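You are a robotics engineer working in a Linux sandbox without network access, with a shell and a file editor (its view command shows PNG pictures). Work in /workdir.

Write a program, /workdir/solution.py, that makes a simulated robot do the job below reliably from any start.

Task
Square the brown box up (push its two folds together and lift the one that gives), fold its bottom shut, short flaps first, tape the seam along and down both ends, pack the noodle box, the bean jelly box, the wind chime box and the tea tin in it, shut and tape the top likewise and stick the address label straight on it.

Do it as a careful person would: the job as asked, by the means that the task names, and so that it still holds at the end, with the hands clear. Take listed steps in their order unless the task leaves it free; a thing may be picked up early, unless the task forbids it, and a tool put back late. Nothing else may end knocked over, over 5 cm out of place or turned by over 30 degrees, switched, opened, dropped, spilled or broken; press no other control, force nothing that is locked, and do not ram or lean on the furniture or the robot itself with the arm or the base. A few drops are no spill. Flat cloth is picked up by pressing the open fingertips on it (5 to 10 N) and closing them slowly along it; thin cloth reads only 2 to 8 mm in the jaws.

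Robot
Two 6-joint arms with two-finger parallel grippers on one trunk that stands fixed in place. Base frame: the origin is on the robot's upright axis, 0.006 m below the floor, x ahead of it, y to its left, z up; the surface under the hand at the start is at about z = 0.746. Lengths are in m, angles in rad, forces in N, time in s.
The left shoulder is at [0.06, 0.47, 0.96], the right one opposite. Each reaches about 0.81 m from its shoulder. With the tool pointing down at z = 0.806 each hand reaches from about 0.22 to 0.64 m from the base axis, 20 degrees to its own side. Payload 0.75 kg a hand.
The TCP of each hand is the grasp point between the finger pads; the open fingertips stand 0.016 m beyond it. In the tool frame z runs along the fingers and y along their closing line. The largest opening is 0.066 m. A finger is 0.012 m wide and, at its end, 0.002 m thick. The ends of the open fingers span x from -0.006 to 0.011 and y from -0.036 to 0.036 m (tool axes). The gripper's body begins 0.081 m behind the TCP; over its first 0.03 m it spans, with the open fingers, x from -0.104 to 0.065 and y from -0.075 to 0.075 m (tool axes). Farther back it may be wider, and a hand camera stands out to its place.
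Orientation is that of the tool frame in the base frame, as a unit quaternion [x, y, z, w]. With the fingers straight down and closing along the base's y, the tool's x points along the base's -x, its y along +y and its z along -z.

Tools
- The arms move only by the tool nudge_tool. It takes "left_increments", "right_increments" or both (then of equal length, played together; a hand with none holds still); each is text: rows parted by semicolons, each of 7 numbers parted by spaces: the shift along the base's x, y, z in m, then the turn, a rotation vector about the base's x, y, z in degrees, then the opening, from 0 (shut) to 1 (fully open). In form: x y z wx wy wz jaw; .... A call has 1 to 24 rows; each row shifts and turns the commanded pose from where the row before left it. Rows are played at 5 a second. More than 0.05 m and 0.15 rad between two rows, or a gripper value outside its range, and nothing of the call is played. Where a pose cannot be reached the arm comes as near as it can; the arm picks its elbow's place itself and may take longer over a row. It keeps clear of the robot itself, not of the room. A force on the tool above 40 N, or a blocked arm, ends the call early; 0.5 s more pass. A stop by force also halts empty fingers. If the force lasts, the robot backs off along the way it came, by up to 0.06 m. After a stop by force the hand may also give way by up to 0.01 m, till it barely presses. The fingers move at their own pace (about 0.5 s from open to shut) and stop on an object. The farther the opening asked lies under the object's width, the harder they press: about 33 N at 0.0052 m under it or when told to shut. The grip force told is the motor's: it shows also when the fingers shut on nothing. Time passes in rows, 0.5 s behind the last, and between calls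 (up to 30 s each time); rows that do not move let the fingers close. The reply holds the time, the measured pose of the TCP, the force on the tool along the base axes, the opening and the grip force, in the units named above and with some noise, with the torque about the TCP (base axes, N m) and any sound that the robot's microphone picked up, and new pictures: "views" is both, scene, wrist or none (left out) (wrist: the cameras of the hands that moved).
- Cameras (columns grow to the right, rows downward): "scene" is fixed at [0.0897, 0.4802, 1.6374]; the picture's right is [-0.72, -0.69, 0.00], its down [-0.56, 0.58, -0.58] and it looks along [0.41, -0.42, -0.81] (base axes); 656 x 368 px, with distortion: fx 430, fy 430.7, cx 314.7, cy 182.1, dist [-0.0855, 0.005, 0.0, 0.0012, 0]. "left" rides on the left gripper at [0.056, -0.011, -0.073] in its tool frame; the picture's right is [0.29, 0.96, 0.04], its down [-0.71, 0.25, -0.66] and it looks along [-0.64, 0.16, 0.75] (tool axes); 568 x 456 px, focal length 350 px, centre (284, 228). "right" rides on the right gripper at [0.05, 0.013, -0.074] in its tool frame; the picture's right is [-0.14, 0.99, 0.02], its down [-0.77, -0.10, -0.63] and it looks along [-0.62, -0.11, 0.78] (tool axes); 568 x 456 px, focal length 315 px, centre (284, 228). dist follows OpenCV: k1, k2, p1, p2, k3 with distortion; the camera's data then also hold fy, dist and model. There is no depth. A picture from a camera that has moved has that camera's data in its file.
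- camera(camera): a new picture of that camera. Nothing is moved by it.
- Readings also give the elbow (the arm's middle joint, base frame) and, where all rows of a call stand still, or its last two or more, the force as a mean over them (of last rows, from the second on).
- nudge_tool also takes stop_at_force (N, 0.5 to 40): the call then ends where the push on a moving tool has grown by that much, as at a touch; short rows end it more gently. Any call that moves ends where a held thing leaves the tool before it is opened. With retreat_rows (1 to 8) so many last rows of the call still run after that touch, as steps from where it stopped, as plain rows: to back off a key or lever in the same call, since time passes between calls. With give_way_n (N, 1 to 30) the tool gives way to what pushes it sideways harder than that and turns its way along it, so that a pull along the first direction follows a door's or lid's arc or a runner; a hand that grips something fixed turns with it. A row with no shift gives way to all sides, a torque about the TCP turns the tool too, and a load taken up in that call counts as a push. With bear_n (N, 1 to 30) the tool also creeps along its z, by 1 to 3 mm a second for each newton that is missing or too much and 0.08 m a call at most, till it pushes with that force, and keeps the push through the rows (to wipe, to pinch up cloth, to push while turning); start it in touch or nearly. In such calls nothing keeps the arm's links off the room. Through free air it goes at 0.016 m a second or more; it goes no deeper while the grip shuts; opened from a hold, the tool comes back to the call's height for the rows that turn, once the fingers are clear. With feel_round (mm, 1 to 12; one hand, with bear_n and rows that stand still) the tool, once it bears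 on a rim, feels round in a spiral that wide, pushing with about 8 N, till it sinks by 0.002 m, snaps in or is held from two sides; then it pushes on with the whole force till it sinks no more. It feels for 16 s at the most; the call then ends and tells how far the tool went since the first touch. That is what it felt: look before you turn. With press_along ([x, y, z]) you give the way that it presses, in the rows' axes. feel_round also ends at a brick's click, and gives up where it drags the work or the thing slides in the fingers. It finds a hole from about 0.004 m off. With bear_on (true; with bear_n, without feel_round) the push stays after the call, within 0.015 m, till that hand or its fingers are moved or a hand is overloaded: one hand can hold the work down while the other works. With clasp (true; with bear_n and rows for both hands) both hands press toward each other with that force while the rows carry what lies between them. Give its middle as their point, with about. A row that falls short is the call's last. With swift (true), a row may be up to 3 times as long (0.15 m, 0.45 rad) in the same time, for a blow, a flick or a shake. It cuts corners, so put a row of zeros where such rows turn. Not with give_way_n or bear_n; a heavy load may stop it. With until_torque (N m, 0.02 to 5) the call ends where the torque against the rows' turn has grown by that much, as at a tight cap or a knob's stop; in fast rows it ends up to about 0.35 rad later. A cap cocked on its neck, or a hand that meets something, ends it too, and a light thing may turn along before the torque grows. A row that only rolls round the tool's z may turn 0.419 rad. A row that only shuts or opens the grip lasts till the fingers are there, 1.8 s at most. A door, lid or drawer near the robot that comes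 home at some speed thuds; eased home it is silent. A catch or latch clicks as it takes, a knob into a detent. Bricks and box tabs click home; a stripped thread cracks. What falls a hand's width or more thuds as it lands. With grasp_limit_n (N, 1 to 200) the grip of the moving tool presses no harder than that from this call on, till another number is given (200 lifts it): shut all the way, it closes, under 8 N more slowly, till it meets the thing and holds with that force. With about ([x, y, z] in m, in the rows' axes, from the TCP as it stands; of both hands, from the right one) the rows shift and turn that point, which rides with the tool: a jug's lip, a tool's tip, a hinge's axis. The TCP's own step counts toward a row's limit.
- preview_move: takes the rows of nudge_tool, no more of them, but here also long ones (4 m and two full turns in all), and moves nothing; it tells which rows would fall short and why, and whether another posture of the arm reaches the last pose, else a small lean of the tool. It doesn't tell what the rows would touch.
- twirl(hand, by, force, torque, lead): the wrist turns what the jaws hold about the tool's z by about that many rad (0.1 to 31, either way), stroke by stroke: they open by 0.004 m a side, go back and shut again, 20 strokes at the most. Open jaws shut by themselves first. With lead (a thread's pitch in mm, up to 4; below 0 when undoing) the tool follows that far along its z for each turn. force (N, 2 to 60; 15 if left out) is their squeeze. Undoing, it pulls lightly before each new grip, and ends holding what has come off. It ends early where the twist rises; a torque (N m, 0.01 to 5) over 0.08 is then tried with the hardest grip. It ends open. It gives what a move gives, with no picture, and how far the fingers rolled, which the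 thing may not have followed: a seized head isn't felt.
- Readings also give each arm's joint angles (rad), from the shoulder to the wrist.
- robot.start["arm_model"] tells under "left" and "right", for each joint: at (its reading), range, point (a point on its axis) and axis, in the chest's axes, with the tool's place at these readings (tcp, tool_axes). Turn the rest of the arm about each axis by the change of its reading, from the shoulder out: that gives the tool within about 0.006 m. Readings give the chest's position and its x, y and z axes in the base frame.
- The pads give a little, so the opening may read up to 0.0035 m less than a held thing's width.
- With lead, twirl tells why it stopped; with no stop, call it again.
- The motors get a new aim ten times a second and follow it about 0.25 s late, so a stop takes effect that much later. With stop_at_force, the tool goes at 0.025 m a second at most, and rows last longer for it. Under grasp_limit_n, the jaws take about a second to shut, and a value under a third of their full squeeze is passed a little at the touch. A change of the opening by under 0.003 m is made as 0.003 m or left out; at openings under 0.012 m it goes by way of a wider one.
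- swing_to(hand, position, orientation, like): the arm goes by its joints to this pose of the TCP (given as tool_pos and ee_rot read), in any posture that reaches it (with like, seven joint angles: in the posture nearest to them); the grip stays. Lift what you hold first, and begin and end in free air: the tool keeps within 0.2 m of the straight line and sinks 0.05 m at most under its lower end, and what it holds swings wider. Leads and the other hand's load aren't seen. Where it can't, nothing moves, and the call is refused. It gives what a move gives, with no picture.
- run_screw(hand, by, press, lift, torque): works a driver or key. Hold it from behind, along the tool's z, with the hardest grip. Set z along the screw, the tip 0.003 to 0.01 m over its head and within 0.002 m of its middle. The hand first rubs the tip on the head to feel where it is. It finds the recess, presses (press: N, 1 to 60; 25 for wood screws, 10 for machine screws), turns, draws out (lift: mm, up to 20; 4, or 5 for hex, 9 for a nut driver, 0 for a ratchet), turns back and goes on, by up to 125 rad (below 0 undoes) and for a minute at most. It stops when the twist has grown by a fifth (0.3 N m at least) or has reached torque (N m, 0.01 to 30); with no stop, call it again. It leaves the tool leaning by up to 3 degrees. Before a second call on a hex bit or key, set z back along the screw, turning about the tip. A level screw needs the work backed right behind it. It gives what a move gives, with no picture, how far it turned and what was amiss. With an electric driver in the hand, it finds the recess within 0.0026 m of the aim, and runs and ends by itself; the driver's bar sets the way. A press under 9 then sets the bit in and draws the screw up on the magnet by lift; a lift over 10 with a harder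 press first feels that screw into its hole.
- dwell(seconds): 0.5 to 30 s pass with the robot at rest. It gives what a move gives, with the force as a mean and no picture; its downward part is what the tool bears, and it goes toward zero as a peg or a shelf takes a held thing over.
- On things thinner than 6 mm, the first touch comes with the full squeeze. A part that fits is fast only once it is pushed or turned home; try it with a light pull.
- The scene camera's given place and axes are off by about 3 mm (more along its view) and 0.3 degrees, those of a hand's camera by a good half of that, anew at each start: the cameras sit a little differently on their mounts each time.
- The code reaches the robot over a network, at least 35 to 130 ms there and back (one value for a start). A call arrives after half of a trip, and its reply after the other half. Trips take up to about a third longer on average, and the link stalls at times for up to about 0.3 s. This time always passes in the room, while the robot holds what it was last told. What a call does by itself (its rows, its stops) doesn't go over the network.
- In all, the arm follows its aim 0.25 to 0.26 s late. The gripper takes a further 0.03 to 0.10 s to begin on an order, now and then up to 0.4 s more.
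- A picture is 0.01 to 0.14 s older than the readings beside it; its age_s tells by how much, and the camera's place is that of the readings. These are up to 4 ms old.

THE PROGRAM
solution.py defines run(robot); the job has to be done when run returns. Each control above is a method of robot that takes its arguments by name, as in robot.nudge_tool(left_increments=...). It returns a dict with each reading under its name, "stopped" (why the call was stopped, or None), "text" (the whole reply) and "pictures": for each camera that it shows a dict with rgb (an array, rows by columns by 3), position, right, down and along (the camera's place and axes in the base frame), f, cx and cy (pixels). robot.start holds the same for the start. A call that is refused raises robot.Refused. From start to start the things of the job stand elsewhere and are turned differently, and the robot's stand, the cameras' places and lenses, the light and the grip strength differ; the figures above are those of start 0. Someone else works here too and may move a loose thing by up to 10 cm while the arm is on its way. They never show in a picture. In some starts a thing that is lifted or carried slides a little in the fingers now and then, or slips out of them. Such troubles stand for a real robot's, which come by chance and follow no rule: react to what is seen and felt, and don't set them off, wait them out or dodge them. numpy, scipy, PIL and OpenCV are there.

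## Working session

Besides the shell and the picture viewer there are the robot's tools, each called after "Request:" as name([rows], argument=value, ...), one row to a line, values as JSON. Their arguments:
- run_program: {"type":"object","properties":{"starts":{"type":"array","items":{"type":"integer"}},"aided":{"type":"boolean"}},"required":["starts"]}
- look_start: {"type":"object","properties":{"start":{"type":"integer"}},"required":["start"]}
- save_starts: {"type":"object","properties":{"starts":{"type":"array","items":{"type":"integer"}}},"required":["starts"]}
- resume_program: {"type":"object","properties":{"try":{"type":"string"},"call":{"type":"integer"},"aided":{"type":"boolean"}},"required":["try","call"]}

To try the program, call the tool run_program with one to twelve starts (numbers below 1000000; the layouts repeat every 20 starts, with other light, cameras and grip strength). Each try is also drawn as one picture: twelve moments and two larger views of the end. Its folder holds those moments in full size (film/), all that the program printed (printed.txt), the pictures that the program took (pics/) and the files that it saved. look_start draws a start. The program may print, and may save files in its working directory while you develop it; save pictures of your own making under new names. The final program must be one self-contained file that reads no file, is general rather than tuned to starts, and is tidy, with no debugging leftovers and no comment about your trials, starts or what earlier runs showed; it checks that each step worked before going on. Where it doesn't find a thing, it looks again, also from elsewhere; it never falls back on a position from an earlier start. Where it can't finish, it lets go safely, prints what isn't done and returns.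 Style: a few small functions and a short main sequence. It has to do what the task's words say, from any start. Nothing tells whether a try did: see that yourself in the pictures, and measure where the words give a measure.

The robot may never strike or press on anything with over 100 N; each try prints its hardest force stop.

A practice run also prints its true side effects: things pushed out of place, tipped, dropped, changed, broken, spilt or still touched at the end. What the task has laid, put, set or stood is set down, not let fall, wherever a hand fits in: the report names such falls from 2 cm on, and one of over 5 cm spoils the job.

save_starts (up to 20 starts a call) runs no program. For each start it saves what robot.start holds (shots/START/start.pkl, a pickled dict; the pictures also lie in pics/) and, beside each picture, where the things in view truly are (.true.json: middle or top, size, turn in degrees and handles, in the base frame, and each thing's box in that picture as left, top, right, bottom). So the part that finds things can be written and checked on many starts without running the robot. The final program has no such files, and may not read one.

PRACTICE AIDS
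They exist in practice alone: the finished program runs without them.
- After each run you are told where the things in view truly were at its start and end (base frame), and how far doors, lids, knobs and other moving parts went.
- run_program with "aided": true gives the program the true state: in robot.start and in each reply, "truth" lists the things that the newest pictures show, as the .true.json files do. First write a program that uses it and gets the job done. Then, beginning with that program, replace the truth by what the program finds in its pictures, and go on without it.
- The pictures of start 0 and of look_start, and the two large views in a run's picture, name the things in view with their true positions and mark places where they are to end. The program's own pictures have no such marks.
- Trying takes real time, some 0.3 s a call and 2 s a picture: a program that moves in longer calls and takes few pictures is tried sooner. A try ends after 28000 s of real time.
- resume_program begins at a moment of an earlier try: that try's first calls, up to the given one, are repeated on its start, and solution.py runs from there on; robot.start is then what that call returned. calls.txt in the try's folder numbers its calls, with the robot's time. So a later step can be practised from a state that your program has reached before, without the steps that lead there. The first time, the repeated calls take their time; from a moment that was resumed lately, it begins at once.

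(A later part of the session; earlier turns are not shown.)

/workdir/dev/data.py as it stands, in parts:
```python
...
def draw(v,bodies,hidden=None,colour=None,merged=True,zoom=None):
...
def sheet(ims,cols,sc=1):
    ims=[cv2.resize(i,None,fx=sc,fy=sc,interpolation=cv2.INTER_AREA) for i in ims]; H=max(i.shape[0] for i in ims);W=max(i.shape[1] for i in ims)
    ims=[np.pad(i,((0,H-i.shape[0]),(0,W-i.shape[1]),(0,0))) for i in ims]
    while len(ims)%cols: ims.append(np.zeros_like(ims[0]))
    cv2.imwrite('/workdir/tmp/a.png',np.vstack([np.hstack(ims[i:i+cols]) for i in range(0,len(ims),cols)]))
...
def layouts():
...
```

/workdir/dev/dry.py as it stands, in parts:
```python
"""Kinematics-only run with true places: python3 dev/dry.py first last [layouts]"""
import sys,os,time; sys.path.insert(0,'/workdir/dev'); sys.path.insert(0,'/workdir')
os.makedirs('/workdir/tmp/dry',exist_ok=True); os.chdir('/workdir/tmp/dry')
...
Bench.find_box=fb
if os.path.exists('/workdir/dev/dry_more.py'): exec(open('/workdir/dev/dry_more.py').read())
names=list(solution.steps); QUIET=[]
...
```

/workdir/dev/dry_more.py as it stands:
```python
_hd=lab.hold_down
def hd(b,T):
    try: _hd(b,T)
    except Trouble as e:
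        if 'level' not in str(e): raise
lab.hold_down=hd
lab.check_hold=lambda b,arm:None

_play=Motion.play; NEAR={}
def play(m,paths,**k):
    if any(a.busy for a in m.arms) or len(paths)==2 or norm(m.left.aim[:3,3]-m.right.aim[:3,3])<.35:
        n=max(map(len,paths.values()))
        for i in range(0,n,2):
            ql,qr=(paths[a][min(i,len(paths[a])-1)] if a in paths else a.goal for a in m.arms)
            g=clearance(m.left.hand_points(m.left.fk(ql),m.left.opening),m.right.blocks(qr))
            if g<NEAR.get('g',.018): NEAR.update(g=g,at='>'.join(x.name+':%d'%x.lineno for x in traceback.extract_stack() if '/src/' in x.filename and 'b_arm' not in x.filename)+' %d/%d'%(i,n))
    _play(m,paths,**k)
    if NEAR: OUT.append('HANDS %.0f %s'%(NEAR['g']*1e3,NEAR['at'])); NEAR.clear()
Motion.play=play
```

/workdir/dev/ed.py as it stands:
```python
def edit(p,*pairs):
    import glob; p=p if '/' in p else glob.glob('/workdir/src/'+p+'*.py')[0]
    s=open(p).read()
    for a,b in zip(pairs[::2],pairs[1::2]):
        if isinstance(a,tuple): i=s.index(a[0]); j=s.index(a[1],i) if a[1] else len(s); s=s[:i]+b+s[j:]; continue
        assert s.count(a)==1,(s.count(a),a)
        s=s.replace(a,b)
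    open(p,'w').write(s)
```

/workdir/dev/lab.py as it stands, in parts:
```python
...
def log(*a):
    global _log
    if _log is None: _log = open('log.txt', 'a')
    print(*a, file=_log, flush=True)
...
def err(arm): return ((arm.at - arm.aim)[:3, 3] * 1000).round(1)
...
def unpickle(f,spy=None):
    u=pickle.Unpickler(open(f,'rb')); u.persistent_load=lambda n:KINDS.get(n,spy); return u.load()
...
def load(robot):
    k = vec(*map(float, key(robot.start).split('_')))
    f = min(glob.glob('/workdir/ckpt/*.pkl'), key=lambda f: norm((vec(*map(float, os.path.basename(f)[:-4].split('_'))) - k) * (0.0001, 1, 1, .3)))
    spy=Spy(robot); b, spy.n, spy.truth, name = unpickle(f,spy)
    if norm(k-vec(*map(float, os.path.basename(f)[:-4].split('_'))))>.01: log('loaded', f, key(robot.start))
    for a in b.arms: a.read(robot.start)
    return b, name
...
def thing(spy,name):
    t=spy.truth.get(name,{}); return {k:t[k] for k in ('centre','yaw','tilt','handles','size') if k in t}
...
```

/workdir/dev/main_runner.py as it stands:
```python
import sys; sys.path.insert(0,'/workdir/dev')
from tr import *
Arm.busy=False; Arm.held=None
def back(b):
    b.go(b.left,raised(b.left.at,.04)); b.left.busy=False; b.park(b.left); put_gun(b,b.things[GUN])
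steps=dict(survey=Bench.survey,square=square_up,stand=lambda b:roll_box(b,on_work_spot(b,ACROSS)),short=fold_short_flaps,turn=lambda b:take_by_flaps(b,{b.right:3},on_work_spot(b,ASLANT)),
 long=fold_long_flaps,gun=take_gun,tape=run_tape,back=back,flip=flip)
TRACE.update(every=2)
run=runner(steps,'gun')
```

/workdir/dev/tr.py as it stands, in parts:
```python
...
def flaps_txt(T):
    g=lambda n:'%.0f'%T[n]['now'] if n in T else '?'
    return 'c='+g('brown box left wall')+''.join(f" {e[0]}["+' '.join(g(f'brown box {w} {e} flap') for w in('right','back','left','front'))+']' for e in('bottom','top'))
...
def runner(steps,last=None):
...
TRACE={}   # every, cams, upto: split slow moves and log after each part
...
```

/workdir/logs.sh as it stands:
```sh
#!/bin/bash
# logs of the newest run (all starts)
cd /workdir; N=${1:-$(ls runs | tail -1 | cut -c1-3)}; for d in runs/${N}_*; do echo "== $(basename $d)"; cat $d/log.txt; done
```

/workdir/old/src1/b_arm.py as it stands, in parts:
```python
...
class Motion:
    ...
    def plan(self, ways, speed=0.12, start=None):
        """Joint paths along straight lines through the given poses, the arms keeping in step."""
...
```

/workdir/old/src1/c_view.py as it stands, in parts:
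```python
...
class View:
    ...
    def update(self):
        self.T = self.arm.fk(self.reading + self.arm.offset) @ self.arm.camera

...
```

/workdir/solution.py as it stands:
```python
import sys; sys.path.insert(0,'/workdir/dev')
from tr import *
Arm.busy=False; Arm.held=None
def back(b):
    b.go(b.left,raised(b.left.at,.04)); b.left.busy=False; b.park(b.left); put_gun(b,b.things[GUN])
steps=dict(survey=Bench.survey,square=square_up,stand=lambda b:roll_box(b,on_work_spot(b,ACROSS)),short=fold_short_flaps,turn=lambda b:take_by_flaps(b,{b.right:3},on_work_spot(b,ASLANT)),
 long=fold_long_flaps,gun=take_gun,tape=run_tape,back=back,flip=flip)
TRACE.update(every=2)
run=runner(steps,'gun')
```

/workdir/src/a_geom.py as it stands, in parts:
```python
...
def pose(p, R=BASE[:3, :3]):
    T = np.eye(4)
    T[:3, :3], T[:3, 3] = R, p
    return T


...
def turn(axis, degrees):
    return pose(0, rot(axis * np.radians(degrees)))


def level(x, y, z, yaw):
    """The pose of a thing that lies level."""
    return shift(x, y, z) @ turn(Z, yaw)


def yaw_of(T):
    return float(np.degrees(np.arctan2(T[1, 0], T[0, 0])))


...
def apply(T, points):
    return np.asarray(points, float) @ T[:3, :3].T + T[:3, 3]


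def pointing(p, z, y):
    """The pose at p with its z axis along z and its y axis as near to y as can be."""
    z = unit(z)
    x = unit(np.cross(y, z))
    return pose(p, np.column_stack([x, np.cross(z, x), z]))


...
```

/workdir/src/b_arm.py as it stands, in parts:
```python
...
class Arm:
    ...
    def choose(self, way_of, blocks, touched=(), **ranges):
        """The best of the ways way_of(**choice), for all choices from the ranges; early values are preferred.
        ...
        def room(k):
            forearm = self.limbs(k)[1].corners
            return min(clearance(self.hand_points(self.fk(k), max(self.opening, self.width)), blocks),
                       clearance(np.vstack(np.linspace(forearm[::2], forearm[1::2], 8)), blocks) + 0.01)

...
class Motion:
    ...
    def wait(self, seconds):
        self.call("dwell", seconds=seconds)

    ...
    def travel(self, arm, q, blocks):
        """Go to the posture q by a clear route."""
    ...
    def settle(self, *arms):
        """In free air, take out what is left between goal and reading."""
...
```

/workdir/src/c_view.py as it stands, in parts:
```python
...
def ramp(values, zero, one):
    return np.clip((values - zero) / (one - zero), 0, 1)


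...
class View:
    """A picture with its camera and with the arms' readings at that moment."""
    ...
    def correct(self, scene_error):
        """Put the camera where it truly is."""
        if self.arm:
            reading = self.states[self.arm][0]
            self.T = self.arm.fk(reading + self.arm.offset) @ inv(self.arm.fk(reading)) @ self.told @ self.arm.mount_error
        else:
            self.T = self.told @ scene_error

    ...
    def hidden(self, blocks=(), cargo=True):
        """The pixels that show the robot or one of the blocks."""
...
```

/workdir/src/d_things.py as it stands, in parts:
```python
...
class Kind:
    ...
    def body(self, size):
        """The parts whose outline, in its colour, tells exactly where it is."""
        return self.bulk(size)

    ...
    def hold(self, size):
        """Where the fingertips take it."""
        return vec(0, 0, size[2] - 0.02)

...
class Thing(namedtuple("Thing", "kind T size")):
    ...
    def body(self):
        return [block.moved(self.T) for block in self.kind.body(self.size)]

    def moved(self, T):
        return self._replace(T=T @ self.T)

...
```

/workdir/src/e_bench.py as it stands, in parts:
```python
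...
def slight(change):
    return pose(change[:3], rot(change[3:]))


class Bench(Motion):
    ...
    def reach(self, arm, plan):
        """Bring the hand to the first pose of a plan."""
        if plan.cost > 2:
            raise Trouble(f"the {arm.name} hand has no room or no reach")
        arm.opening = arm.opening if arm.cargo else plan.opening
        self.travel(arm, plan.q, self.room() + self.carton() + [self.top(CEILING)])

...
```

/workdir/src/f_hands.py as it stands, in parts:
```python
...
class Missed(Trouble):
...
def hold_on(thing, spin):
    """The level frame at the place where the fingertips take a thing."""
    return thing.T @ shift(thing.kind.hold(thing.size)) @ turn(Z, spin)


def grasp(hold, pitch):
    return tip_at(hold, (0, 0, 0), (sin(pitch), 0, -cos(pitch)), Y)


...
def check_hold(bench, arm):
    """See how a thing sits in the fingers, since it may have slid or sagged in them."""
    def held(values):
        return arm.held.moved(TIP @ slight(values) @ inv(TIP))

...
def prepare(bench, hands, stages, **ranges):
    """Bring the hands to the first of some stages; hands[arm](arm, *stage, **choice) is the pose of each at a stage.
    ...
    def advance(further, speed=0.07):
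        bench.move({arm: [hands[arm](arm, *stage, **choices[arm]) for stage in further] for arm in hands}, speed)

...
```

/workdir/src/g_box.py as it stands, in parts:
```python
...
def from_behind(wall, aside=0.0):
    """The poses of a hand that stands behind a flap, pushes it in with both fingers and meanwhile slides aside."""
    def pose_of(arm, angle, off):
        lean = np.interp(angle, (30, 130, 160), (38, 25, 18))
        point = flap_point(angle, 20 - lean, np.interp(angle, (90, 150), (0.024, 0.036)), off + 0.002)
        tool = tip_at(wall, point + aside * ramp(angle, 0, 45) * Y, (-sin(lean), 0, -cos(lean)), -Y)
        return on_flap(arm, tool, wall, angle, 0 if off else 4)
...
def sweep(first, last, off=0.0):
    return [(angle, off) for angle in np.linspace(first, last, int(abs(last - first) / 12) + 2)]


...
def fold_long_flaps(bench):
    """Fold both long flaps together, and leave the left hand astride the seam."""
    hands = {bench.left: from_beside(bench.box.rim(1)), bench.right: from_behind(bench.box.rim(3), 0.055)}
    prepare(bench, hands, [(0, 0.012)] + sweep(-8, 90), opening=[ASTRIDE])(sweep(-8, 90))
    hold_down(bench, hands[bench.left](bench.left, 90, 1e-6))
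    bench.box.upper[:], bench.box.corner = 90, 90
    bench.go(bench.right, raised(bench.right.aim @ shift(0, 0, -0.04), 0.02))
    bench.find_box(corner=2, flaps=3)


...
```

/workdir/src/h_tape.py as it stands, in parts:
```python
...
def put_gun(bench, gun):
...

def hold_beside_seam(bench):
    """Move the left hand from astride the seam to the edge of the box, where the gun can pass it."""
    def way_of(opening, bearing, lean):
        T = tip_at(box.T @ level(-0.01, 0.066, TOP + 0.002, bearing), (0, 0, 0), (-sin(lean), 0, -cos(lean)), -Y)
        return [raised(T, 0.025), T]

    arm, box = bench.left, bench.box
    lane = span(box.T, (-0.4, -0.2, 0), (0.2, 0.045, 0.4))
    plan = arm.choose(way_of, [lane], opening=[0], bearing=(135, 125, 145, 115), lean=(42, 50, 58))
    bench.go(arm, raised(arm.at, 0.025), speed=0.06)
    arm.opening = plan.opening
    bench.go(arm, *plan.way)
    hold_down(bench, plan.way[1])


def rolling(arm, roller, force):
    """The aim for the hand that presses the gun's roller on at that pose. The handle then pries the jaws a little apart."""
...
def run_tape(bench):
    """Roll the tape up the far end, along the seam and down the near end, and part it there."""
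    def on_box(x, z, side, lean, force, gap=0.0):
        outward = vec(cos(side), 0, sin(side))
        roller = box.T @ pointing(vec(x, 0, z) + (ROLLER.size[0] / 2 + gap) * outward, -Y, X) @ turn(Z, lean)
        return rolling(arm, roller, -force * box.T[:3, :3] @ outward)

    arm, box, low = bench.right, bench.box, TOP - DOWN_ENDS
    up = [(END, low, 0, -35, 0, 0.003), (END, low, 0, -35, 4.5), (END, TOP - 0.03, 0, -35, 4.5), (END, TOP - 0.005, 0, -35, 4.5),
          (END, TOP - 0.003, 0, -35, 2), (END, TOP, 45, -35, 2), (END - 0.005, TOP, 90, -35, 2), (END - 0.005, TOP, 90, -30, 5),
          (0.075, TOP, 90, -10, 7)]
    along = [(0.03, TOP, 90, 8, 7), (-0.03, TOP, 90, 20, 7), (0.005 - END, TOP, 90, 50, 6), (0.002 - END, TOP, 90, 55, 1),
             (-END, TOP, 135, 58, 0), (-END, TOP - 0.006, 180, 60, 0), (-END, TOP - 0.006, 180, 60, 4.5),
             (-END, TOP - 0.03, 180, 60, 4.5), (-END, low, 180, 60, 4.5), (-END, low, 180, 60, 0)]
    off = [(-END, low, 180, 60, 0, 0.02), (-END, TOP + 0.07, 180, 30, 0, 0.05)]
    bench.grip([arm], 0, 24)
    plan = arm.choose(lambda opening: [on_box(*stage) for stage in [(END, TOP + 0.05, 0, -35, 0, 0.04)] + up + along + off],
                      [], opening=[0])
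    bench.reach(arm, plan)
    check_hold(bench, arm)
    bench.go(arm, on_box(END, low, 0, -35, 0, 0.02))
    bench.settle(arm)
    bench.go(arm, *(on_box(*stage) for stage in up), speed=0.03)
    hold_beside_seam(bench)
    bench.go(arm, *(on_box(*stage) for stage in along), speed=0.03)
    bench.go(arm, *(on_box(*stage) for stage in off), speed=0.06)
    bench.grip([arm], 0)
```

```bash
cd /workdir && ./logs.sh
```

```text
== 085_start19
  plan left 0.04 open=0.046 
  plan right 0.02 open=0.046 
   2/10 #253 c=88 b[90 7 90 10] t[0 0 0 1] [ 0.413 -0.024  0.867] -36 [-0. -0.  1.] l[7 6 0][-7 13 -1] r[-2  0 -2][-13 -13  -2]
   4/10 #256 c=88 b[90 15 90 34] t[0 0 0 1] [ 0.415 -0.032  0.867] -33 [0. 0. 1.] l[14 10  5][-4 17  2] r[-2 -1 -2][-16 -15  -4]
   6/10 #259 c=92 b[90 31 90 53] t[0 0 0 1] [ 0.425 -0.042  0.867] -28 [0. 0. 1.] l[13  7  9][4 8 9] r[-2  0  0][-16 -13  -1]
   8/10 #262 c=92 b[90 55 90 70] t[0 0 0 -0] [ 0.426 -0.041  0.867] -28 [-0.  0.  1.] l[11  3 15][-2 12  4] r[-1  2  4][-14 -15   0]
   10/10 #265 c=92 b[90 82 90 87] t[0 4 0 -2] [ 0.427 -0.038  0.867] -28 [-0. -0.  1.] l[ 5 -3 16][-3  9  6] r[-2  4  8][-13 -11   2]
   1/1 #268 c=92 b[90 90 90 90] t[0 3 0 -2] [ 0.426 -0.037  0.867] -28 [ 0. -0.  1.] l[ 4 -4 22][ 5 -4 14]
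  > hold [0.001 0.001 0.   ]
  box [82] moved [ 10. -18.] 9 c=92 [90 91 90 91] err [ 6. -6.  0.] -0.3 c=92 b[90 90 90 90] t[0 3 0 -1]
CKPT long 085_start19 278 t=397
  locate tape [ 1 -7  0] 0.70 near
  plan right 0.13 open=0.04 spin=185 pitc=0 
  close tape [ 0 -6  0] [63] change [-0.9  1. ]
   1/1 #293 c=92 b[90 90 90 90] t[0 3 0 -1] [ 0.426 -0.038  0.867] -27 [0. 0. 1.] r[0 1 2][3 1 6]
   1/1 #296 c=92 b[90 90 90 90] t[0 3 0 -1] [ 0.426 -0.038  0.867] -27 [0. 0. 1.] r[0 1 2][4 2 6]
   2/5 #300 c=92 b[90 90 90 90] t[0 3 0 -1] [ 0.426 -0.038  0.867] -27 [0. 0. 1.] r[-1  0  0][  2   0 -12]
   4/5 #303 c=92 b[90 90 90 90] t[0 3 0 -1] [ 0.426 -0.038  0.867] -27 [0. 0. 1.] r[0 0 0][ 4  1 -2]
   5/5 #306 c=92 b[90 90 90 90] t[0 3 0 -1] [ 0.426 -0.038  0.867] -27 [0. 0. 1.] r[-1 -1 -1][ -1   1 -13]
  hold [52] [ 0.2 -0.4  2.  -0.1  0.3 -0.8] err [ 4. -7.  1.] handle [-94. -16.  -1.]
CKPT gun 085_start19 311 t=446
```

```bash
cd /workdir && cat > /tmp/e.py <<'E'
import sys; sys.path.insert(0,'/workdir/dev')
from ed import edit
edit('g','aside * ramp(angle, 0, 45)','aside * ramp(angle, 45, 78)','from_behind(bench.box.rim(3), 0.055)','from_behind(bench.box.rim(3), 0.052)',
'''    prepare(bench, hands, [(0, 0.012)] + sweep(-8, 90), opening=[ASTRIDE])(sweep(-8, 90))
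''','''    advance = prepare(bench, hands, [(0, 0.012)] + sweep(-8, 90), opening=[ASTRIDE])
    bench.right.opening = OPEN
    advance(sweep(-8, 90))
''')
edit('/workdir/solution.py',"TRACE.update(every=2)\nrun=runner(steps,'gun')",'''def show(m,T,c,r):
    R=m.right; t=m.robot.truth['red tape gun']; H=R.at@R.held.T; v=np.subtract(t['centre'],t['handles'][0])@H[:3,:3]
    tw=np.degrees(np.arctan2(v[1],v[0]))-10.2; G=pose(t['centre'],H[:3,:3])@turn(Z,tw); P=apply(inv(T)@G,ROLLER.T[:3,3])
    return f"rol {((P-(0,0,TOP))*1e3).round()} tw {tw:.0f} dr {np.degrees(v[2]/.095):.0f} w {R.width*1e3:.1f} tq {np.dot(r['right_torque'],R.at[:3,2]):.2f} box {((T-m.box.T)[:3,3]*1e3).round()} {yaw_of(T):.0f} {T[2,:2].round(2)} "+flaps_txt(m.robot.truth)[5:19]
TRACE.update(every=1,show=show)
run=runner(steps,'tape')''')
E
python3 /tmp/e.py; python3 dev/dry.py long:long 19
```

```text
19 t=96 cpu=2 [long] | HANDS -11 fold_long_flaps:222>advance:135 10/15 | HANDS 3 fold_long_flaps:223>hold_down:232 0/2 | HANDS 12 fold_long_flaps:225 0/3
```

Request:
resume_program(try="085_start19", call=311, aided=true)

```text
start 19: the program ran to its end; ended at 447 s after 1 calls; force stops 0; side effects: gift box back bottom is still touched; gift box front bottom is still touched; gift gun is still touched; picture: runs/086_start19/film.png
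truly, at the start (base frame, m): brown box middle [0.409, 0.058, 0.737], turned -84.0 degrees; noodle box middle [0.474, 0.418, 0.751], turned 100.0 degrees; brown box inside top [0.365, 0.054, 0.819], turned -84.0 degrees; bean jelly box middle [0.222, 0.46, 0.75], turned -173.0 degrees; wind chime box middle [0.298, 0.264, 0.762], turned -18.0 degrees; tea tin middle [0.319, -0.286, 0.77], turned -88.0 degrees; address label middle [0.536, 0.302, 0.81], turned -84.0 degrees; brown box back bottom flap middle [0.334, -0.11, 0.746], turned to 0.0 degrees (shut 90.0, open 0.0); brown box front bottom flap middle [0.318, 0.049, 0.737], turned to 0.0 degrees (shut 90.0, open 0.0); brown box back wall middle [0.425, -0.101, 0.746], turned to 178.0 degrees (shut 90.0, open 0.0); brown box left bottom flap middle [0.319, 0.085, 0.744], turned to 0.0 degrees (shut 90.0, open 0.0); brown box left wall middle [0.406, 0.093, 0.744], turned to 2.0 degrees (shut 90.0, open 0.0); brown box back top flap middle [0.516, -0.092, 0.746], turned to 0.0 degrees (shut 90.0, open 0.0); brown box front top flap middle [0.5, 0.067, 0.737], turned to 0.0 degrees (shut 90.0, open 0.0); brown box left top flap middle [0.493, 0.102, 0.744], turned to 0.0 degrees (shut 90.0, open 0.0); label feeder middle [0.562, 0.304, 0.773], turned -84.0 degrees
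truly, at the end (base frame, m): brown box middle [0.391, -0.112, 0.867], turned -27.0 degrees; noodle box middle [0.474, 0.418, 0.751], turned 100.0 degrees; brown box inside top [0.428, -0.04, 0.911], turned -27.0 degrees; bean jelly box middle [0.222, 0.46, 0.75], turned -173.0 degrees; wind chime box middle [0.298, 0.264, 0.762], turned -18.0 degrees; tea tin middle [0.319, -0.286, 0.77], turned -88.0 degrees; address label middle [0.536, 0.302, 0.81], turned -84.0 degrees; brown box back bottom flap middle [0.441, 0.0, 0.917], turned to 90.3 degrees (shut 90.0, open 0.0); brown box left bottom flap middle [0.358, -0.002, 0.913], turned to 90.0 degrees (shut 90.0, open 0.0); red tape gun middle [0.478, -0.179, 1.293], turned 139.0 degrees; brown box front bottom flap middle [0.409, -0.076, 0.917], turned to 90.3 degrees (shut 90.0, open 0.0); brown box back wall middle [0.46, 0.036, 0.867], turned to 87.7 degrees (shut 90.0, open 0.0); brown box left wall middle [0.322, 0.016, 0.867], turned to 92.3 degrees (shut 90.0, open 0.0); brown box right bottom flap middle [0.492, -0.075, 0.913], turned to 90.0 degrees (shut 90.0, open 0.0); brown box right wall middle [0.529, -0.092, 0.867], turned to 92.3 degrees (shut 90.0, open 0.0); brown box back top flap middle [0.459, 0.034, 0.775], turned to 2.6 degrees (shut 90.0, open 0.0)
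truly, parts that move: brown box back bottom flap turns from 90 (shut) to 0 (open) degrees: 0 at the start, 0 to 90.3 on the way, 90.3 at the end; brown box front bottom flap turns from 90 (shut) to 0 (open) degrees: 0 at the start, 0 to 90.3 on the way, 90.3 at the end; brown box back wall turns from 90 (shut) to 0 (open) degrees: 178 at the start, 87.7 to 178 on the way, 87.7 at the end; brown box left bottom flap turns from 90 (shut) to 0 (open) degrees: 0 at the start, 0 to 90 on the way, 90 at the end; brown box left wall turns from 90 (shut) to 0 (open) degrees: 2 at the start, 2 to 92.3 on the way, 92.3 at the end; brown box back top flap turns from 90 (shut) to 0 (open) degrees: 0 at the start, 0 to 3.7 on the way, 2.6 at the end; brown box front top flap turns from 90 (shut) to 0 (open) degrees: 0 at the start, -1.9 to 1.4 on the way, -1.8 at the end; brown box left top flap turns from 90 (shut) to 0 (open) degrees: 0 at the start, 0 to 0 on the way, 0 at the end
```

```bash
cd /workdir && ./logs.sh
```

```text
== 086_start19
  plan right 2.08 open=0 (strain 1.43@0/22 d=0.565 q=[ 0.2  0.8  0.9 -1.5 -0.9  2. ]; gap 2@0)
FAIL Trouble('the right hand has no room or no reach') run_tape:91>reach:45
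```

```bash
cd /workdir && cat > /tmp/e.py <<'E'
import sys; sys.path.insert(0,'/workdir/dev')
from ed import edit
edit('h',('    arm, box, low = bench.right','    along = '),'''    def up(lean):
        return [(END, TOP + 0.05, 0, lean, 0, 0.03), (END, low, 0, lean, 0, 0.02), (END, low, 0, lean, 0, 0.003),
                *((END, z, 0, lean, 4.5) for z in np.linspace(low, TOP - 0.005, 3)), (END, TOP - 0.003, 0, lean, 2),
                (END, TOP, 45, lean, 2), (END - 0.005, TOP, 90, lean, 2), (END - 0.005, TOP, 90, lean, 5), (0.075, TOP, 90, -5, 7)]

    arm, box, low = bench.right, bench.box, TOP - DOWN_ENDS
''',('    plan = arm.choose(lambda opening: [on_box','    hold_beside_seam(bench)\n    bench.go(arm, *(on'),
'''    plan = arm.choose(lambda opening, lean: [on_box(*stage) for stage in up(lean) + along + off], bench.room(),
                      opening=[0], lean=(-35, -25, -15, -5))
    bench.reach(arm, plan)
    check_hold(bench, arm)
    way = [on_box(*stage) for stage in up(plan.choice["lean"])]
    bench.go(arm, way[1])
    bench.settle(arm)
    bench.go(arm, *way[2:], speed=0.03)
''')
open('/workdir/dev/dry_more.py','a').write("if os.environ.get('NP'): Arm.pressing=lambda a,T,*k:T\n")
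E
python3 /tmp/e.py; NP=1 python3 dev/dry.py long:back 19
```

```text
19 t=205 cpu=2 [long] | HANDS -9 fold_long_flaps:222>advance:135 10/14 | HANDS -4 fold_long_flaps:223>hold_down:232 0/1 | HANDS 4 fold_long_flaps:225 0/3 | [tape]
```

Request:
resume_program(try="085_start19", call=311, aided=true)

```text
start 19: the program ran to its end; ended at 533 s after 79 calls; force stops 0; side effects: gift box back bottom is still touched; gift gun is still touched; picture: runs/087_start19/film.png
truly, at the start (base frame, m): brown box middle [0.409, 0.058, 0.737], turned -84.0 degrees; noodle box middle [0.474, 0.418, 0.751], turned 100.0 degrees; brown box inside top [0.365, 0.054, 0.819], turned -84.0 degrees; bean jelly box middle [0.222, 0.46, 0.75], turned -173.0 degrees; wind chime box middle [0.298, 0.264, 0.762], turned -18.0 degrees; tea tin middle [0.319, -0.286, 0.77], turned -88.0 degrees; address label middle [0.536, 0.302, 0.81], turned -84.0 degrees; brown box back bottom flap middle [0.334, -0.11, 0.746], turned to 0.0 degrees (shut 90.0, open 0.0); brown box front bottom flap middle [0.318, 0.049, 0.737], turned to 0.0 degrees (shut 90.0, open 0.0); brown box back wall middle [0.425, -0.101, 0.746], turned to 178.0 degrees (shut 90.0, open 0.0); brown box left bottom flap middle [0.319, 0.085, 0.744], turned to 0.0 degrees (shut 90.0, open 0.0); brown box left wall middle [0.406, 0.093, 0.744], turned to 2.0 degrees (shut 90.0, open 0.0); brown box back top flap middle [0.516, -0.092, 0.746], turned to 0.0 degrees (shut 90.0, open 0.0); brown box front top flap middle [0.5, 0.067, 0.737], turned to 0.0 degrees (shut 90.0, open 0.0); brown box left top flap middle [0.493, 0.102, 0.744], turned to 0.0 degrees (shut 90.0, open 0.0); label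 feeder middle [0.562, 0.304, 0.773], turned -84.0 degrees
truly, at the end (base frame, m): brown box middle [0.336, -0.036, 0.867], turned -30.0 degrees; noodle box middle [0.474, 0.418, 0.751], turned 100.0 degrees; bean jelly box middle [0.222, 0.46, 0.75], turned -173.0 degrees; tea tin middle [0.319, -0.286, 0.77], turned -88.0 degrees; address label middle [0.536, 0.302, 0.81], turned -84.0 degrees; brown box right bottom flap middle [0.447, -0.004, 0.913], turned to 90.6 degrees (shut 90.0, open 0.0); brown box back bottom flap middle [0.404, 0.067, 0.917], turned to 90.3 degrees (shut 90.0, open 0.0); red tape gun middle [0.259, 0.07, 1.114], turned 7.0 degrees; brown box back wall middle [0.424, 0.102, 0.867], turned to 92.4 degrees (shut 90.0, open 0.0); brown box right wall middle [0.481, -0.026, 0.867], turned to 87.6 degrees (shut 90.0, open 0.0); brown box front bottom flap middle [0.352, -0.009, 0.943], turned to 51.5 degrees (shut 90.0, open 0.0); brown box left bottom flap middle [0.314, 0.07, 0.913], turned to 90.1 degrees (shut 90.0, open 0.0); brown box right top flap middle [0.481, -0.026, 0.779], turned to -0.0 degrees (shut 90.0, open 0.0); brown box front top flap middle [0.337, -0.035, 0.775], turned to 2.1 degrees (shut 90.0, open 0.0); label feeder middle [0.562, 0.304, 0.773], turned -84.0 degrees; box leaflet middle [0.802, -0.014, 0.868], turned -84.0 degrees
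truly, parts that move: brown box back bottom flap turns from 90 (shut) to 0 (open) degrees: 0 at the start, 0 to 90.3 on the way, 90.3 at the end; brown box front bottom flap turns from 90 (shut) to 0 (open) degrees: 0 at the start, 0 to 90.3 on the way, 51.5 at the end; brown box back wall turns from 90 (shut) to 0 (open) degrees: 178 at the start, 87.7 to 178 on the way, 92.4 at the end; brown box left bottom flap turns from 90 (shut) to 0 (open) degrees: 0 at the start, 0 to 90.1 on the way, 90.1 at the end; brown box left wall turns from 90 (shut) to 0 (open) degrees: 2 at the start, 2 to 2 on the way, 2 at the end; brown box back top flap turns from 90 (shut) to 0 (open) degrees: 0 at the start, 0 to 0 on the way, 0 at the end; brown box front top flap turns from 90 (shut) to 0 (open) degrees: 0 at the start, -1 to 2.8 on the way, 2.1 at the end; brown box left top flap turns from 90 (shut) to 0 (open) degrees: 0 at the start, 0 to 0 on the way, 0 at the end
```

```bash
cd /workdir && ./logs.sh
```

```text
== 087_start19
  plan right 0.40 open=0 lean=-5 (strain 0.76@0/23 d=0.515 q=[ 0.3  0.5  1.3 -1.4 -0.8  1.4]; gap 30@0)
  hold [68] [ 1.6 -0.2 -0.4 -0.1  2.3  0.3] err [  3. -10.  -0.] handle [-93. -16.   5.]
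   1/9 #320 rol [133. -27. -63.] tw -1 dr -3 w 21.8 tq -0.03 box [-6.  6. -1.] -27 [0. 0.] b[90 90 90 90]
   2/9 #323 rol [133. -22. -65.] tw 14 dr -3 w 25.2 tq -0.99 box [-7.  6. -1.] -28 [0. 0.] b[90 90 90 90]
  # 324 nudge_tool ['heard: rip']
   3/9 #326 rol [132. -23. -45.] tw 14 dr -3 w 25.3 tq -0.76 box [-7.  6. -1.] -27 [0. 0.] b[90 90 90 90]
  # 327 nudge_tool ['heard: rip']
   4/9 #329 rol [132. -23. -19.] tw 14 dr -3 w 25.3 tq -0.73 box [-7.  6. -1.] -27 [0. 0.] b[90 90 90 90]
   5/9 #332 rol [132. -23. -17.] tw 2 dr -3 w 22.3 tq 0.07 box [-7.  6. -1.] -27 [0. 0.] b[90 90 90 90]
   6/9 #335 rol [132. -25. -10.] tw 2 dr -3 w 22.1 tq -0.06 box [-7.  6. -1.] -27 [0. 0.] b[90 90 90 90]
   7/9 #338 rol [131. -27.  -8.] tw 2 dr -3 w 22.1 tq -0.50 box [-7.  6. -1.] -27 [0. 0.] b[90 90 90 90]
   8/9 #341 rol [131. -30. -12.] tw 2 dr -3 w 22.1 tq -0.20 box [-7.  6. -1.] -27 [0. 0.] b[90 90 90 90]
   9/9 #344 rol [131. -31. -19.] tw 11 dr -4 w 24.5 tq -0.76 box [-7.  6. -0.] -27 [ 0. -0.] b[90 90 90 90]
   1/1 #347 rol [130. -28. -21.] tw 7 dr -3 w 23.5 tq -0.21 box [-29.  13.  -1.] -27 [0. 0.] b[90 61 90 71]
   1/1 #351 rol [129. -73. -17.] tw 0 dr -3 w 21.8 tq -0.11 box [-31.  65.  -1.] -26 [0. 0.] b[90 90 90 53]
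  > hold [0.002 0.    0.001]
   1/10 #354 rol [126. -78. -15.] tw 9 dr -3 w 24.0 tq -0.73 box [-31.  65.  -1.] -26 [0. 0.] b[90 90 90 53]
   2/10 #357 rol [101. -67.   7.] tw 13 dr -4 w 25.3 tq -0.47 box [-51.  77.  -1.] -30 [0. 0.] b[90 90 90 30]
  # 359 nudge_tool ['heard: snap']
   3/10 #361 rol [-17. -65.   8.] tw 5 dr -14 w 22.8 tq -0.15 box [-52.  77.  -1.] -30 [0. 0.] b[91 90 90 38]
   4/10 #364 rol [-29. -61.   7.] tw 0 dr -15 w 21.8 tq 0.06 box [-51.  77.  -1.] -30 [0. 0.] b[91 90 90 40]
   5/10 #367 rol [-37. -60.   6.] tw -0 dr -15 w 21.8 tq 0.03 box [-51.  77.  -1.] -30 [0. 0.] b[91 90 90 42]
   6/10 #370 rol [-34. -57.   8.] tw 1 dr -16 w 21.8 tq -0.42 box [-51.  77.  -1.] -30 [0. 0.] b[91 90 90 45]
   7/10 #373 rol [  4. -61.  47.] tw -0 dr -17 w 21.8 tq 0.39 box [-51.  77.  -1.] -30 [0. 0.] b[91 90 90 47]
   8/10 #376 rol [  4. -60.  29.] tw -1 dr -17 w 21.8 tq 0.20 box [-51.  77.  -1.] -30 [0. 0.] b[91 90 90 50]
   9/10 #379 rol [  5. -55.  10.] tw 0 dr -21 w 21.8 tq 0.03 box [-52.  76.  -1.] -30 [ 0. -0.] b[91 90 90 67]
   10/10 #382 rol [ -4. -54.  10.] tw 17 dr -19 w 26.2 tq -1.08 box [-52.  77.  -1.] -30 [0. 0.] b[91 90 90 67]
   1/2 #385 rol [-28. -54.   9.] tw 17 dr -19 w 26.4 tq -0.75 box [-52.  76.  -1.] -30 [0. 0.] b[91 90 90 63]
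   2/2 #388 rol [-93. -60.  46.] tw 0 dr -19 w 21.8 tq 0.16 box [-52.  77.  -1.] -30 [0. 0.] b[91 90 90 52]
CKPT tape 087_start19 390 t=533
```

```bash
cd /workdir && cat > /tmp/k.py <<'E'
import sys; sys.path.insert(0,'/workdir/dev')
from data import *
for s,T in layouts():
    if 'red tape gun' in T and s<8: t=T['red tape gun']; print(s,t['size'],apply(inv(level(*t['centre'],t['yaw'])),t['handles'][0]))
r,views,blocks,b=unpickle(sorted(glob.glob('/workdir/runs/087_start19/fit*hold.pkl'))[0]); R=b.right
D={int(l[0]):l for l in np.loadtxt('/workdir/runs/087_start19/readings.txt')}
ims=[]; pics=sorted(glob.glob('/workdir/runs/087_start19/pics/*scene.png'))[-23:]
for i,n in enumerate((319,322,325,328,331,334,337,340,343)):
    R.reading=np.delete(D[n][15:22],2); print(n,((apply(inv(b.box.T)@R.at@R.held.T,ROLLER.T[:3,3])-(0,0,TOP))*1e3).round(),R.q.round(2),D[n][22:28])
    if i in(0,3):
        p=json.load(open(pics[i][:-3]+'json')); p['rgb']=cv2.imread(pics[i])[...,::-1]; v=View(p,b.arms); v.correct(b.scene_error)
        ims.append(draw(v,[k.corners for k in R.held.moved(R.at).blocks()[:2]],np.zeros(v.raw.shape[:2],bool),merged=False,zoom=500))
ims.append(draw(views[0],[k.corners for k in blocks],views[0].hidden(cargo=False)))
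sheet(ims,3)
E
python3 /tmp/k.py
```

```text
1 [0.307, 0.125, 0.058] [-0.093 -0.017  0.   ]
2 [0.307, 0.125, 0.058] [-0.093 -0.017  0.   ]
3 [0.307, 0.125, 0.058] [-0.093 -0.018  0.   ]
4 [0.307, 0.125, 0.058] [-0.094 -0.017  0.   ]
5 [0.307, 0.125, 0.058] [-0.093 -0.018  0.   ]
7 [0.307, 0.125, 0.058] [-0.093 -0.017  0.   ]
319 [134.  -1. -64.] [ 0.35  0.55  1.57 -1.01 -0.91  0.9 ] [ 16.7    4.2  -11.5    0.04  -0.07   0.35]
322 [ 92.   1. -48.] [ 0.36  0.54  1.59 -0.99 -0.92  1.1 ] [22.4   4.3  -8.6  -0.82 -0.68 -0.23]
325 [ 91.   1. -26.] [ 0.36  0.51  1.57 -1.04 -0.88  1.17] [  4.    -2.   -14.2   -0.08  -0.82   0.16]
328 [91.  1. -1.] [ 0.36  0.47  1.54 -1.09 -0.84  1.25] [  5.4   -1.1  -14.    -0.09  -0.79   0.19]
331 [124.   2. -10.] [ 0.36  0.46  1.53 -1.09 -0.84  1.06] [  6.2    2.6  -12.2    0.24  -0.06   0.2 ]
334 [125.   1.  -4.] [ 0.36  0.45  1.53 -1.11 -0.83  1.08] [  5.3   -0.2  -13.2    0.19  -0.18   0.22]
337 [126.  -2.  -2.] [ 0.37  0.42  1.57 -1.09 -0.81  1.02] [23.5   6.4  -7.6  -0.18 -0.48  0.31]
340 [126.  -5.  -7.] [ 0.37  0.42  1.57 -1.1  -0.81  1.01] [ 8.8   2.6  -3.3  -0.2  -0.11 -0.28]
343 [96. -6. -8.] [ 0.43  0.35  1.68 -1.01 -0.77  0.9 ] [23.3   4.3  -7.8  -0.26 -0.73  0.33]
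```

View /workdir/tmp/a.png

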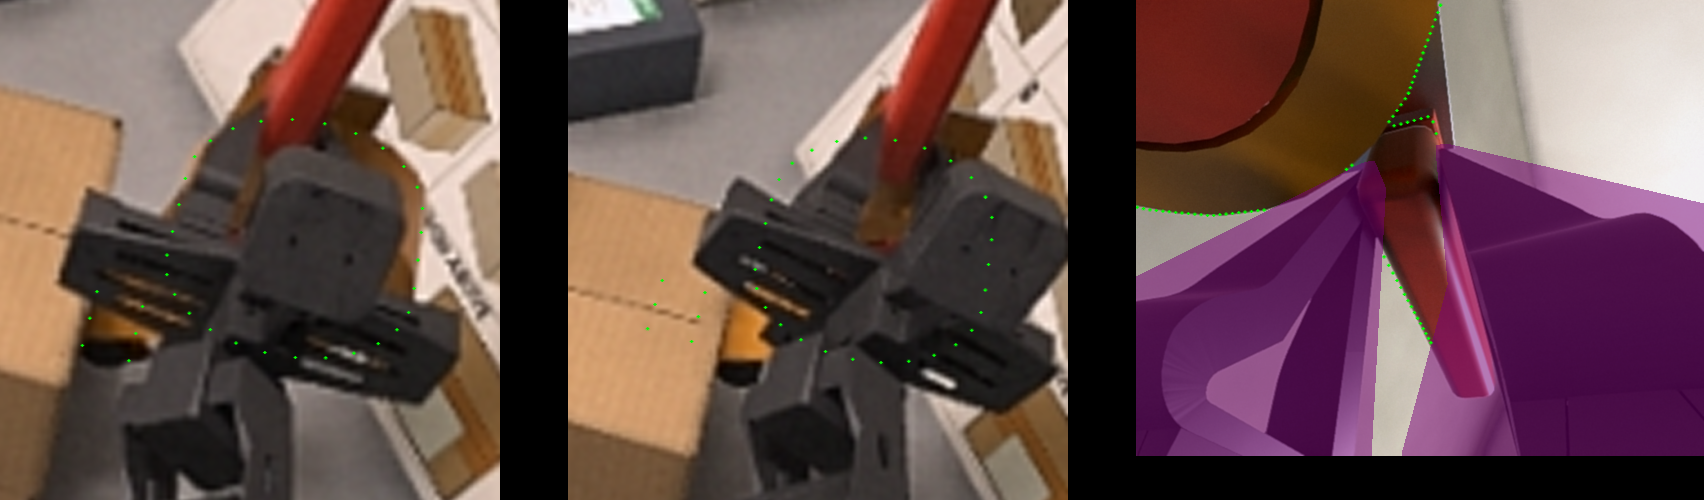

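```bash
cd /workdir && sed -n 311,321p runs/087_start19/calls.txt; cat > /tmp/k.py <<'E'
import sys; sys.path.insert(0,'/workdir/dev')
from data import *
r,views,blocks,b=unpickle(sorted(glob.glob('/workdir/runs/087_start19/fit*hold.pkl'))[0]); R=b.right
D={int(l[0]):l for l in np.loadtxt('/workdir/runs/087_start19/readings.txt')}
print(R.trim,R.lead,R.q-R.goal,err(R),R.sag(R.q))
for n in range(313,320):
  if n in D:
    R.reading=np.delete(D[n][15:22],2); print(n,((apply(inv(b.box.T)@R.at@R.held.T,ROLLER.T[:3,3])-(0,0,TOP))*1e3).round(),R.q.round(3),D[n][22:28])
for gap in (.02,.003):
    T=rolling(R,b.box.T @ pointing(vec(END+.012+gap, 0, TOP-.056), -Y, X) @ turn(Z, -5),0*X); print(R.ik(T,R.q))
E
python3 /tmp/k.py
```

```text
311 445.8 s dwell
312 446.8 s nudge_tool
313 450.7 s nudge_tool
314 451.8 s dwell
315 451.8 s camera
316 453.7 s nudge_tool
317 454.5 s nudge_tool
318 455.8 s nudge_tool
319 456.9 s dwell
320 456.9 s camera
321 458.9 s nudge_tool
[ 0.    -0.     0.    -0.     0.     0.001] [ 0.003  0.017 -0.007  0.002 -0.004 -0.003] [ 0.007 -0.004  0.002  0.     0.001 -0.002] [-3.   3.6  1.7] [ 0.     0.035  0.01  -0.013  0.003  0.006]
313 [156.  -6.  51.] [ 0.31   0.452  1.311 -1.371 -0.798  1.394] [-19.    -6.2   -6.9   -0.08   0.12  -0.28]
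314 [156.  -6.  51.] [ 0.31   0.454  1.31  -1.371 -0.8    1.392] [-19.4   -6.1   -6.1   -0.1    0.12  -0.3 ]
316 [150.   1. -52.] [ 0.326  0.562  1.516 -1.055 -0.91   0.95 ] [ 3.4   0.2   1.7  -0.35  0.16 -0.17]
317 [152.   1. -54.] [ 0.322  0.567  1.519 -1.043 -0.915  0.94 ] [ 3.    1.3   2.7  -0.37  0.16 -0.12]
318 [135.  -1. -63.] [ 0.345  0.553  1.573 -1.011 -0.913  0.905] [ 19.     5.8  -12.4    0.05  -0.07   0.33]
319 [134.  -1. -64.] [ 0.347  0.553  1.575 -1.009 -0.911  0.903] [ 16.7    4.2  -11.5    0.04  -0.07   0.35]
[ 0.32   0.57   1.519 -1.045 -0.917  0.947]
[ 0.347  0.537  1.579 -1.005 -0.912  0.903]
```

```bash
cd /workdir && cp solution.py dev/main_runner.py && cat > solution.py <<'E'
import sys; sys.path.insert(0,'/workdir/dev')
from tr import *
@guard
def run(robot):
    b,_=load(robot); R=b.right; spy=b.robot; D=[]
    def series():
        for q2,q3 in ((-.5,2.0),(-.1,1.7),(.2,1.7),(.35,1.4),(.5,1.1),(.1,1.1)):
            q=vec(0.05,q2,q3,-1.2,-.6,.5); b.travel(R,q,[]); E=[]
            for s in (1,-1):
                b.play({R:list(np.linspace(q,q-s*.08,3)[1:])+list(np.linspace(q-s*.08,q,9))}); b.wait(.5)
                E.append(R.reading-(R.wanted+R.lead-R.sag(q)-R.trim))
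            log(R.weight,q2,q3,'sag',(R.sag(q)*1e3).round()[1:],'mean',((E[0]+E[1])*500).round()[1:],'fric',((E[1]-E[0])*500).round())
    series(); put_gun(b,b.things[GUN]); log(thing(spy,'red tape gun')); series()
E
```

```text
(no output)
```

Request:
resume_program(try="085_start19", call=311, aided=true)

```text
start 19: the program ran to its end; ended at 599 s after 68 calls; force stops 0; side effects: gift box back bottom is still touched; gift box front bottom is still touched; picture: runs/088_start19/film.png
truly, at the start (base frame, m): brown box middle [0.409, 0.058, 0.737], turned -84.0 degrees; noodle box middle [0.474, 0.418, 0.751], turned 100.0 degrees; brown box inside top [0.365, 0.054, 0.819], turned -84.0 degrees; bean jelly box middle [0.222, 0.46, 0.75], turned -173.0 degrees; wind chime box middle [0.298, 0.264, 0.762], turned -18.0 degrees; tea tin middle [0.319, -0.286, 0.77], turned -88.0 degrees; address label middle [0.536, 0.302, 0.81], turned -84.0 degrees; brown box back bottom flap middle [0.334, -0.11, 0.746], turned to 0.0 degrees (shut 90.0, open 0.0); brown box front bottom flap middle [0.318, 0.049, 0.737], turned to 0.0 degrees (shut 90.0, open 0.0); brown box back wall middle [0.425, -0.101, 0.746], turned to 178.0 degrees (shut 90.0, open 0.0); brown box left bottom flap middle [0.319, 0.085, 0.744], turned to 0.0 degrees (shut 90.0, open 0.0); brown box left wall middle [0.406, 0.093, 0.744], turned to 2.0 degrees (shut 90.0, open 0.0); brown box back top flap middle [0.516, -0.092, 0.746], turned to 0.0 degrees (shut 90.0, open 0.0); brown box front top flap middle [0.5, 0.067, 0.737], turned to 0.0 degrees (shut 90.0, open 0.0); brown box left top flap middle [0.493, 0.102, 0.744], turned to 0.0 degrees (shut 90.0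, open 0.0); label feeder middle [0.562, 0.304, 0.773], turned -84.0 degrees
truly, at the end (base frame, m): brown box middle [0.39, -0.113, 0.867], turned -27.0 degrees; noodle box middle [0.474, 0.418, 0.751], turned 100.0 degrees; brown box inside top [0.427, -0.04, 0.911], turned -27.0 degrees; bean jelly box middle [0.222, 0.46, 0.75], turned -173.0 degrees; wind chime box middle [0.298, 0.264, 0.762], turned -18.0 degrees; tea tin middle [0.319, -0.286, 0.77], turned -88.0 degrees; address label middle [0.536, 0.302, 0.81], turned -84.0 degrees; brown box back bottom flap middle [0.441, -0.001, 0.917], turned to 90.3 degrees (shut 90.0, open 0.0); brown box left bottom flap middle [0.358, -0.002, 0.913], turned to 90.0 degrees (shut 90.0, open 0.0); brown box front bottom flap middle [0.408, -0.077, 0.917], turned to 90.3 degrees (shut 90.0, open 0.0); brown box back wall middle [0.459, 0.035, 0.867], turned to 87.8 degrees (shut 90.0, open 0.0); brown box right bottom flap middle [0.491, -0.075, 0.913], turned to 90.0 degrees (shut 90.0, open 0.0); brown box right wall middle [0.528, -0.092, 0.867], turned to 92.2 degrees (shut 90.0, open 0.0); brown box front top flap middle [0.39, -0.113, 0.775], turned to -0.3 degrees (shut 90.0, open 0.0); label feeder middle [0.562, 0.304, 0.773], turned -84.0 degrees; red tape gun middle [0.501, -0.364, 0.764], turned 29.0 degrees
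truly, parts that move: brown box back bottom flap turns from 90 (shut) to 0 (open) degrees: 0 at the start, 0 to 90.3 on the way, 90.3 at the end; brown box front bottom flap turns from 90 (shut) to 0 (open) degrees: 0 at the start, 0 to 90.3 on the way, 90.3 at the end; brown box back wall turns from 90 (shut) to 0 (open) degrees: 178 at the start, 87.7 to 178 on the way, 87.8 at the end; brown box left bottom flap turns from 90 (shut) to 0 (open) degrees: 0 at the start, 0 to 90 on the way, 90 at the end; brown box left wall turns from 90 (shut) to 0 (open) degrees: 2 at the start, 2 to 2 on the way, 2 at the end; brown box back top flap turns from 90 (shut) to 0 (open) degrees: 0 at the start, 0 to 0 on the way, 0 at the end; brown box front top flap turns from 90 (shut) to 0 (open) degrees: 0 at the start, -1 to 0 on the way, -0.3 at the end; brown box left top flap turns from 90 (shut) to 0 (open) degrees: 0 at the start, 0 to 0 on the way, 0 at the end
```

```bash
cd /workdir && ./logs.sh
```

```text
== 088_start19
4.7 -0.5 2.0 sag [14. 11. -7.  3. 20.] mean [ 19.   5. -19.  13.  21.] fric [ 3. 13.  9.  0.  2.  1.]
4.7 -0.1 1.7 sag [24. 11. -7.  4. 20.] mean [ 28.  10. -13.   8.  16.] fric [ 2. 20.  7. -4.  6.  8.]
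4.7 0.2 1.7 sag [31. 11. -7.  5. 18.] mean [35. 12. -9.  5. 11.] fric [ 2. 24.  9.  3. -1.  2.]
4.7 0.35 1.4 sag [35. 11. -7.  4. 19.] mean [39. 10. -7.  6. 13.] fric [ 2. 25.  7.  2.  1.  1.]
4.7 0.5 1.1 sag [38. 11. -7.  4. 20.] mean [ 41.   8. -19.   6.  22.] fric [ 4. 24. 11.  4.  6. -4.]
4.7 0.1 1.1 sag [28. 10. -7.  2. 19.] mean [ 34.   1. -21.   4.  24.] fric [ 3. 21.  8. -0.  3.  6.]
  plan right 0.00 open=0.04 spin=185 pitc=0 
{'centre': [0.478, -0.179, 1.293], 'yaw': 139.0, 'tilt': 99, 'handles': [[0.543, -0.237, 1.332]], 'size': [0.307, 0.125, 0.058]}
0.0 -0.5 2.0 sag [ 7.  7. -4.  1.  0.] mean [  7.   8. -12.   0.   6.] fric [ 1. 14.  9.  4. -2.  2.]
0.0 -0.1 1.7 sag [15.  7. -4.  1.  0.] mean [ 16.   7. -11.   1.   1.] fric [ 2. 15.  9.  1.  3.  0.]
0.0 0.2 1.7 sag [20.  7. -4.  2.  0.] mean [ 17.  12. -10.   8.   4.] fric [ 1. 17.  6.  1.  3. -1.]
0.0 0.35 1.4 sag [23.  7. -4.  1.  0.] mean [ 19.  10. -14.   6.   8.] fric [ 3. 22.  6.  0.  5.  2.]
0.0 0.5 1.1 sag [26.  7. -4.  1.  0.] mean [ 23.   4. -19.   4.   9.] fric [ 2. 23.  7.  2. -1.  5.]
0.0 0.1 1.1 sag [18.  7. -4.  0.  0.] mean [ 20.  -1. -25.   4.  19.] fric [ 2. 14. 11.  1.  3.  3.]
```

```bash
cd /workdir && cat > /tmp/k.py <<'E'
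import sys; sys.path.insert(0,'/workdir/dev')
from data import *
ims=[]
for f in sorted(glob.glob('/workdir/runs/08*/fit*hold.pkl')):
    r,views,blocks,b=unpickle(f); R=b.right; v=views[0]; H=Thing(GUN,inv(grasp(hold_on(Thing(GUN,BASE,vec()),180),0)),vec())
    held=lambda x:H.moved(R.at@TIP@slight(x)@inv(TIP)).body(); none=np.zeros(v.raw.shape[:2],bool)
    for name,mask in(('none',none),('erode',cv2.erode(np.uint8(v.hidden(cargo=False)),np.ones((61,61)))>0)):
        F=[fit([v],held,vec(0,0,0,0,g,0),vec(.006,.001,.003,.01,.1,.01),GUN.colour,[mask],(40,20,10,5,3)) for g in(0,-.2,-.45,.2)]
        r=max(F,key=lambda r:r.share); print(f[14:17],name,[int(k.share*100) for k in F],(r.values*([1e3]*3+[57.3]*3)).round(1))
    ims.append(draw(v,[k.corners for k in held(r.values)],mask))
sheet(ims,3)
E
python3 /tmp/k.py
```

```text
081 none [16, 44, 45, 6] [ -0.5  -3.9   4.6   0.3 -22.3   1.1]
081 erode [9, 23, 30, 9] [ -2.    0.5  -1.8   0.2 -29.3   0. ]
085 none [53, 54, 12, 53] [-0.8 -0.8  2.5  0.6 -0.9 -0.8]
085 erode [57, 59, 12, 56] [-1.1  0.3  1.3  0.4 -2.6 -1.4]
087 none [59, 64, 17, 61] [-0.8 -1.4  3.1  0.9 -0.4 -0.7]
087 erode [61, 58, 19, 63] [ 1.7 -1.5  2.2 -0.1  3.1  0.1]
```

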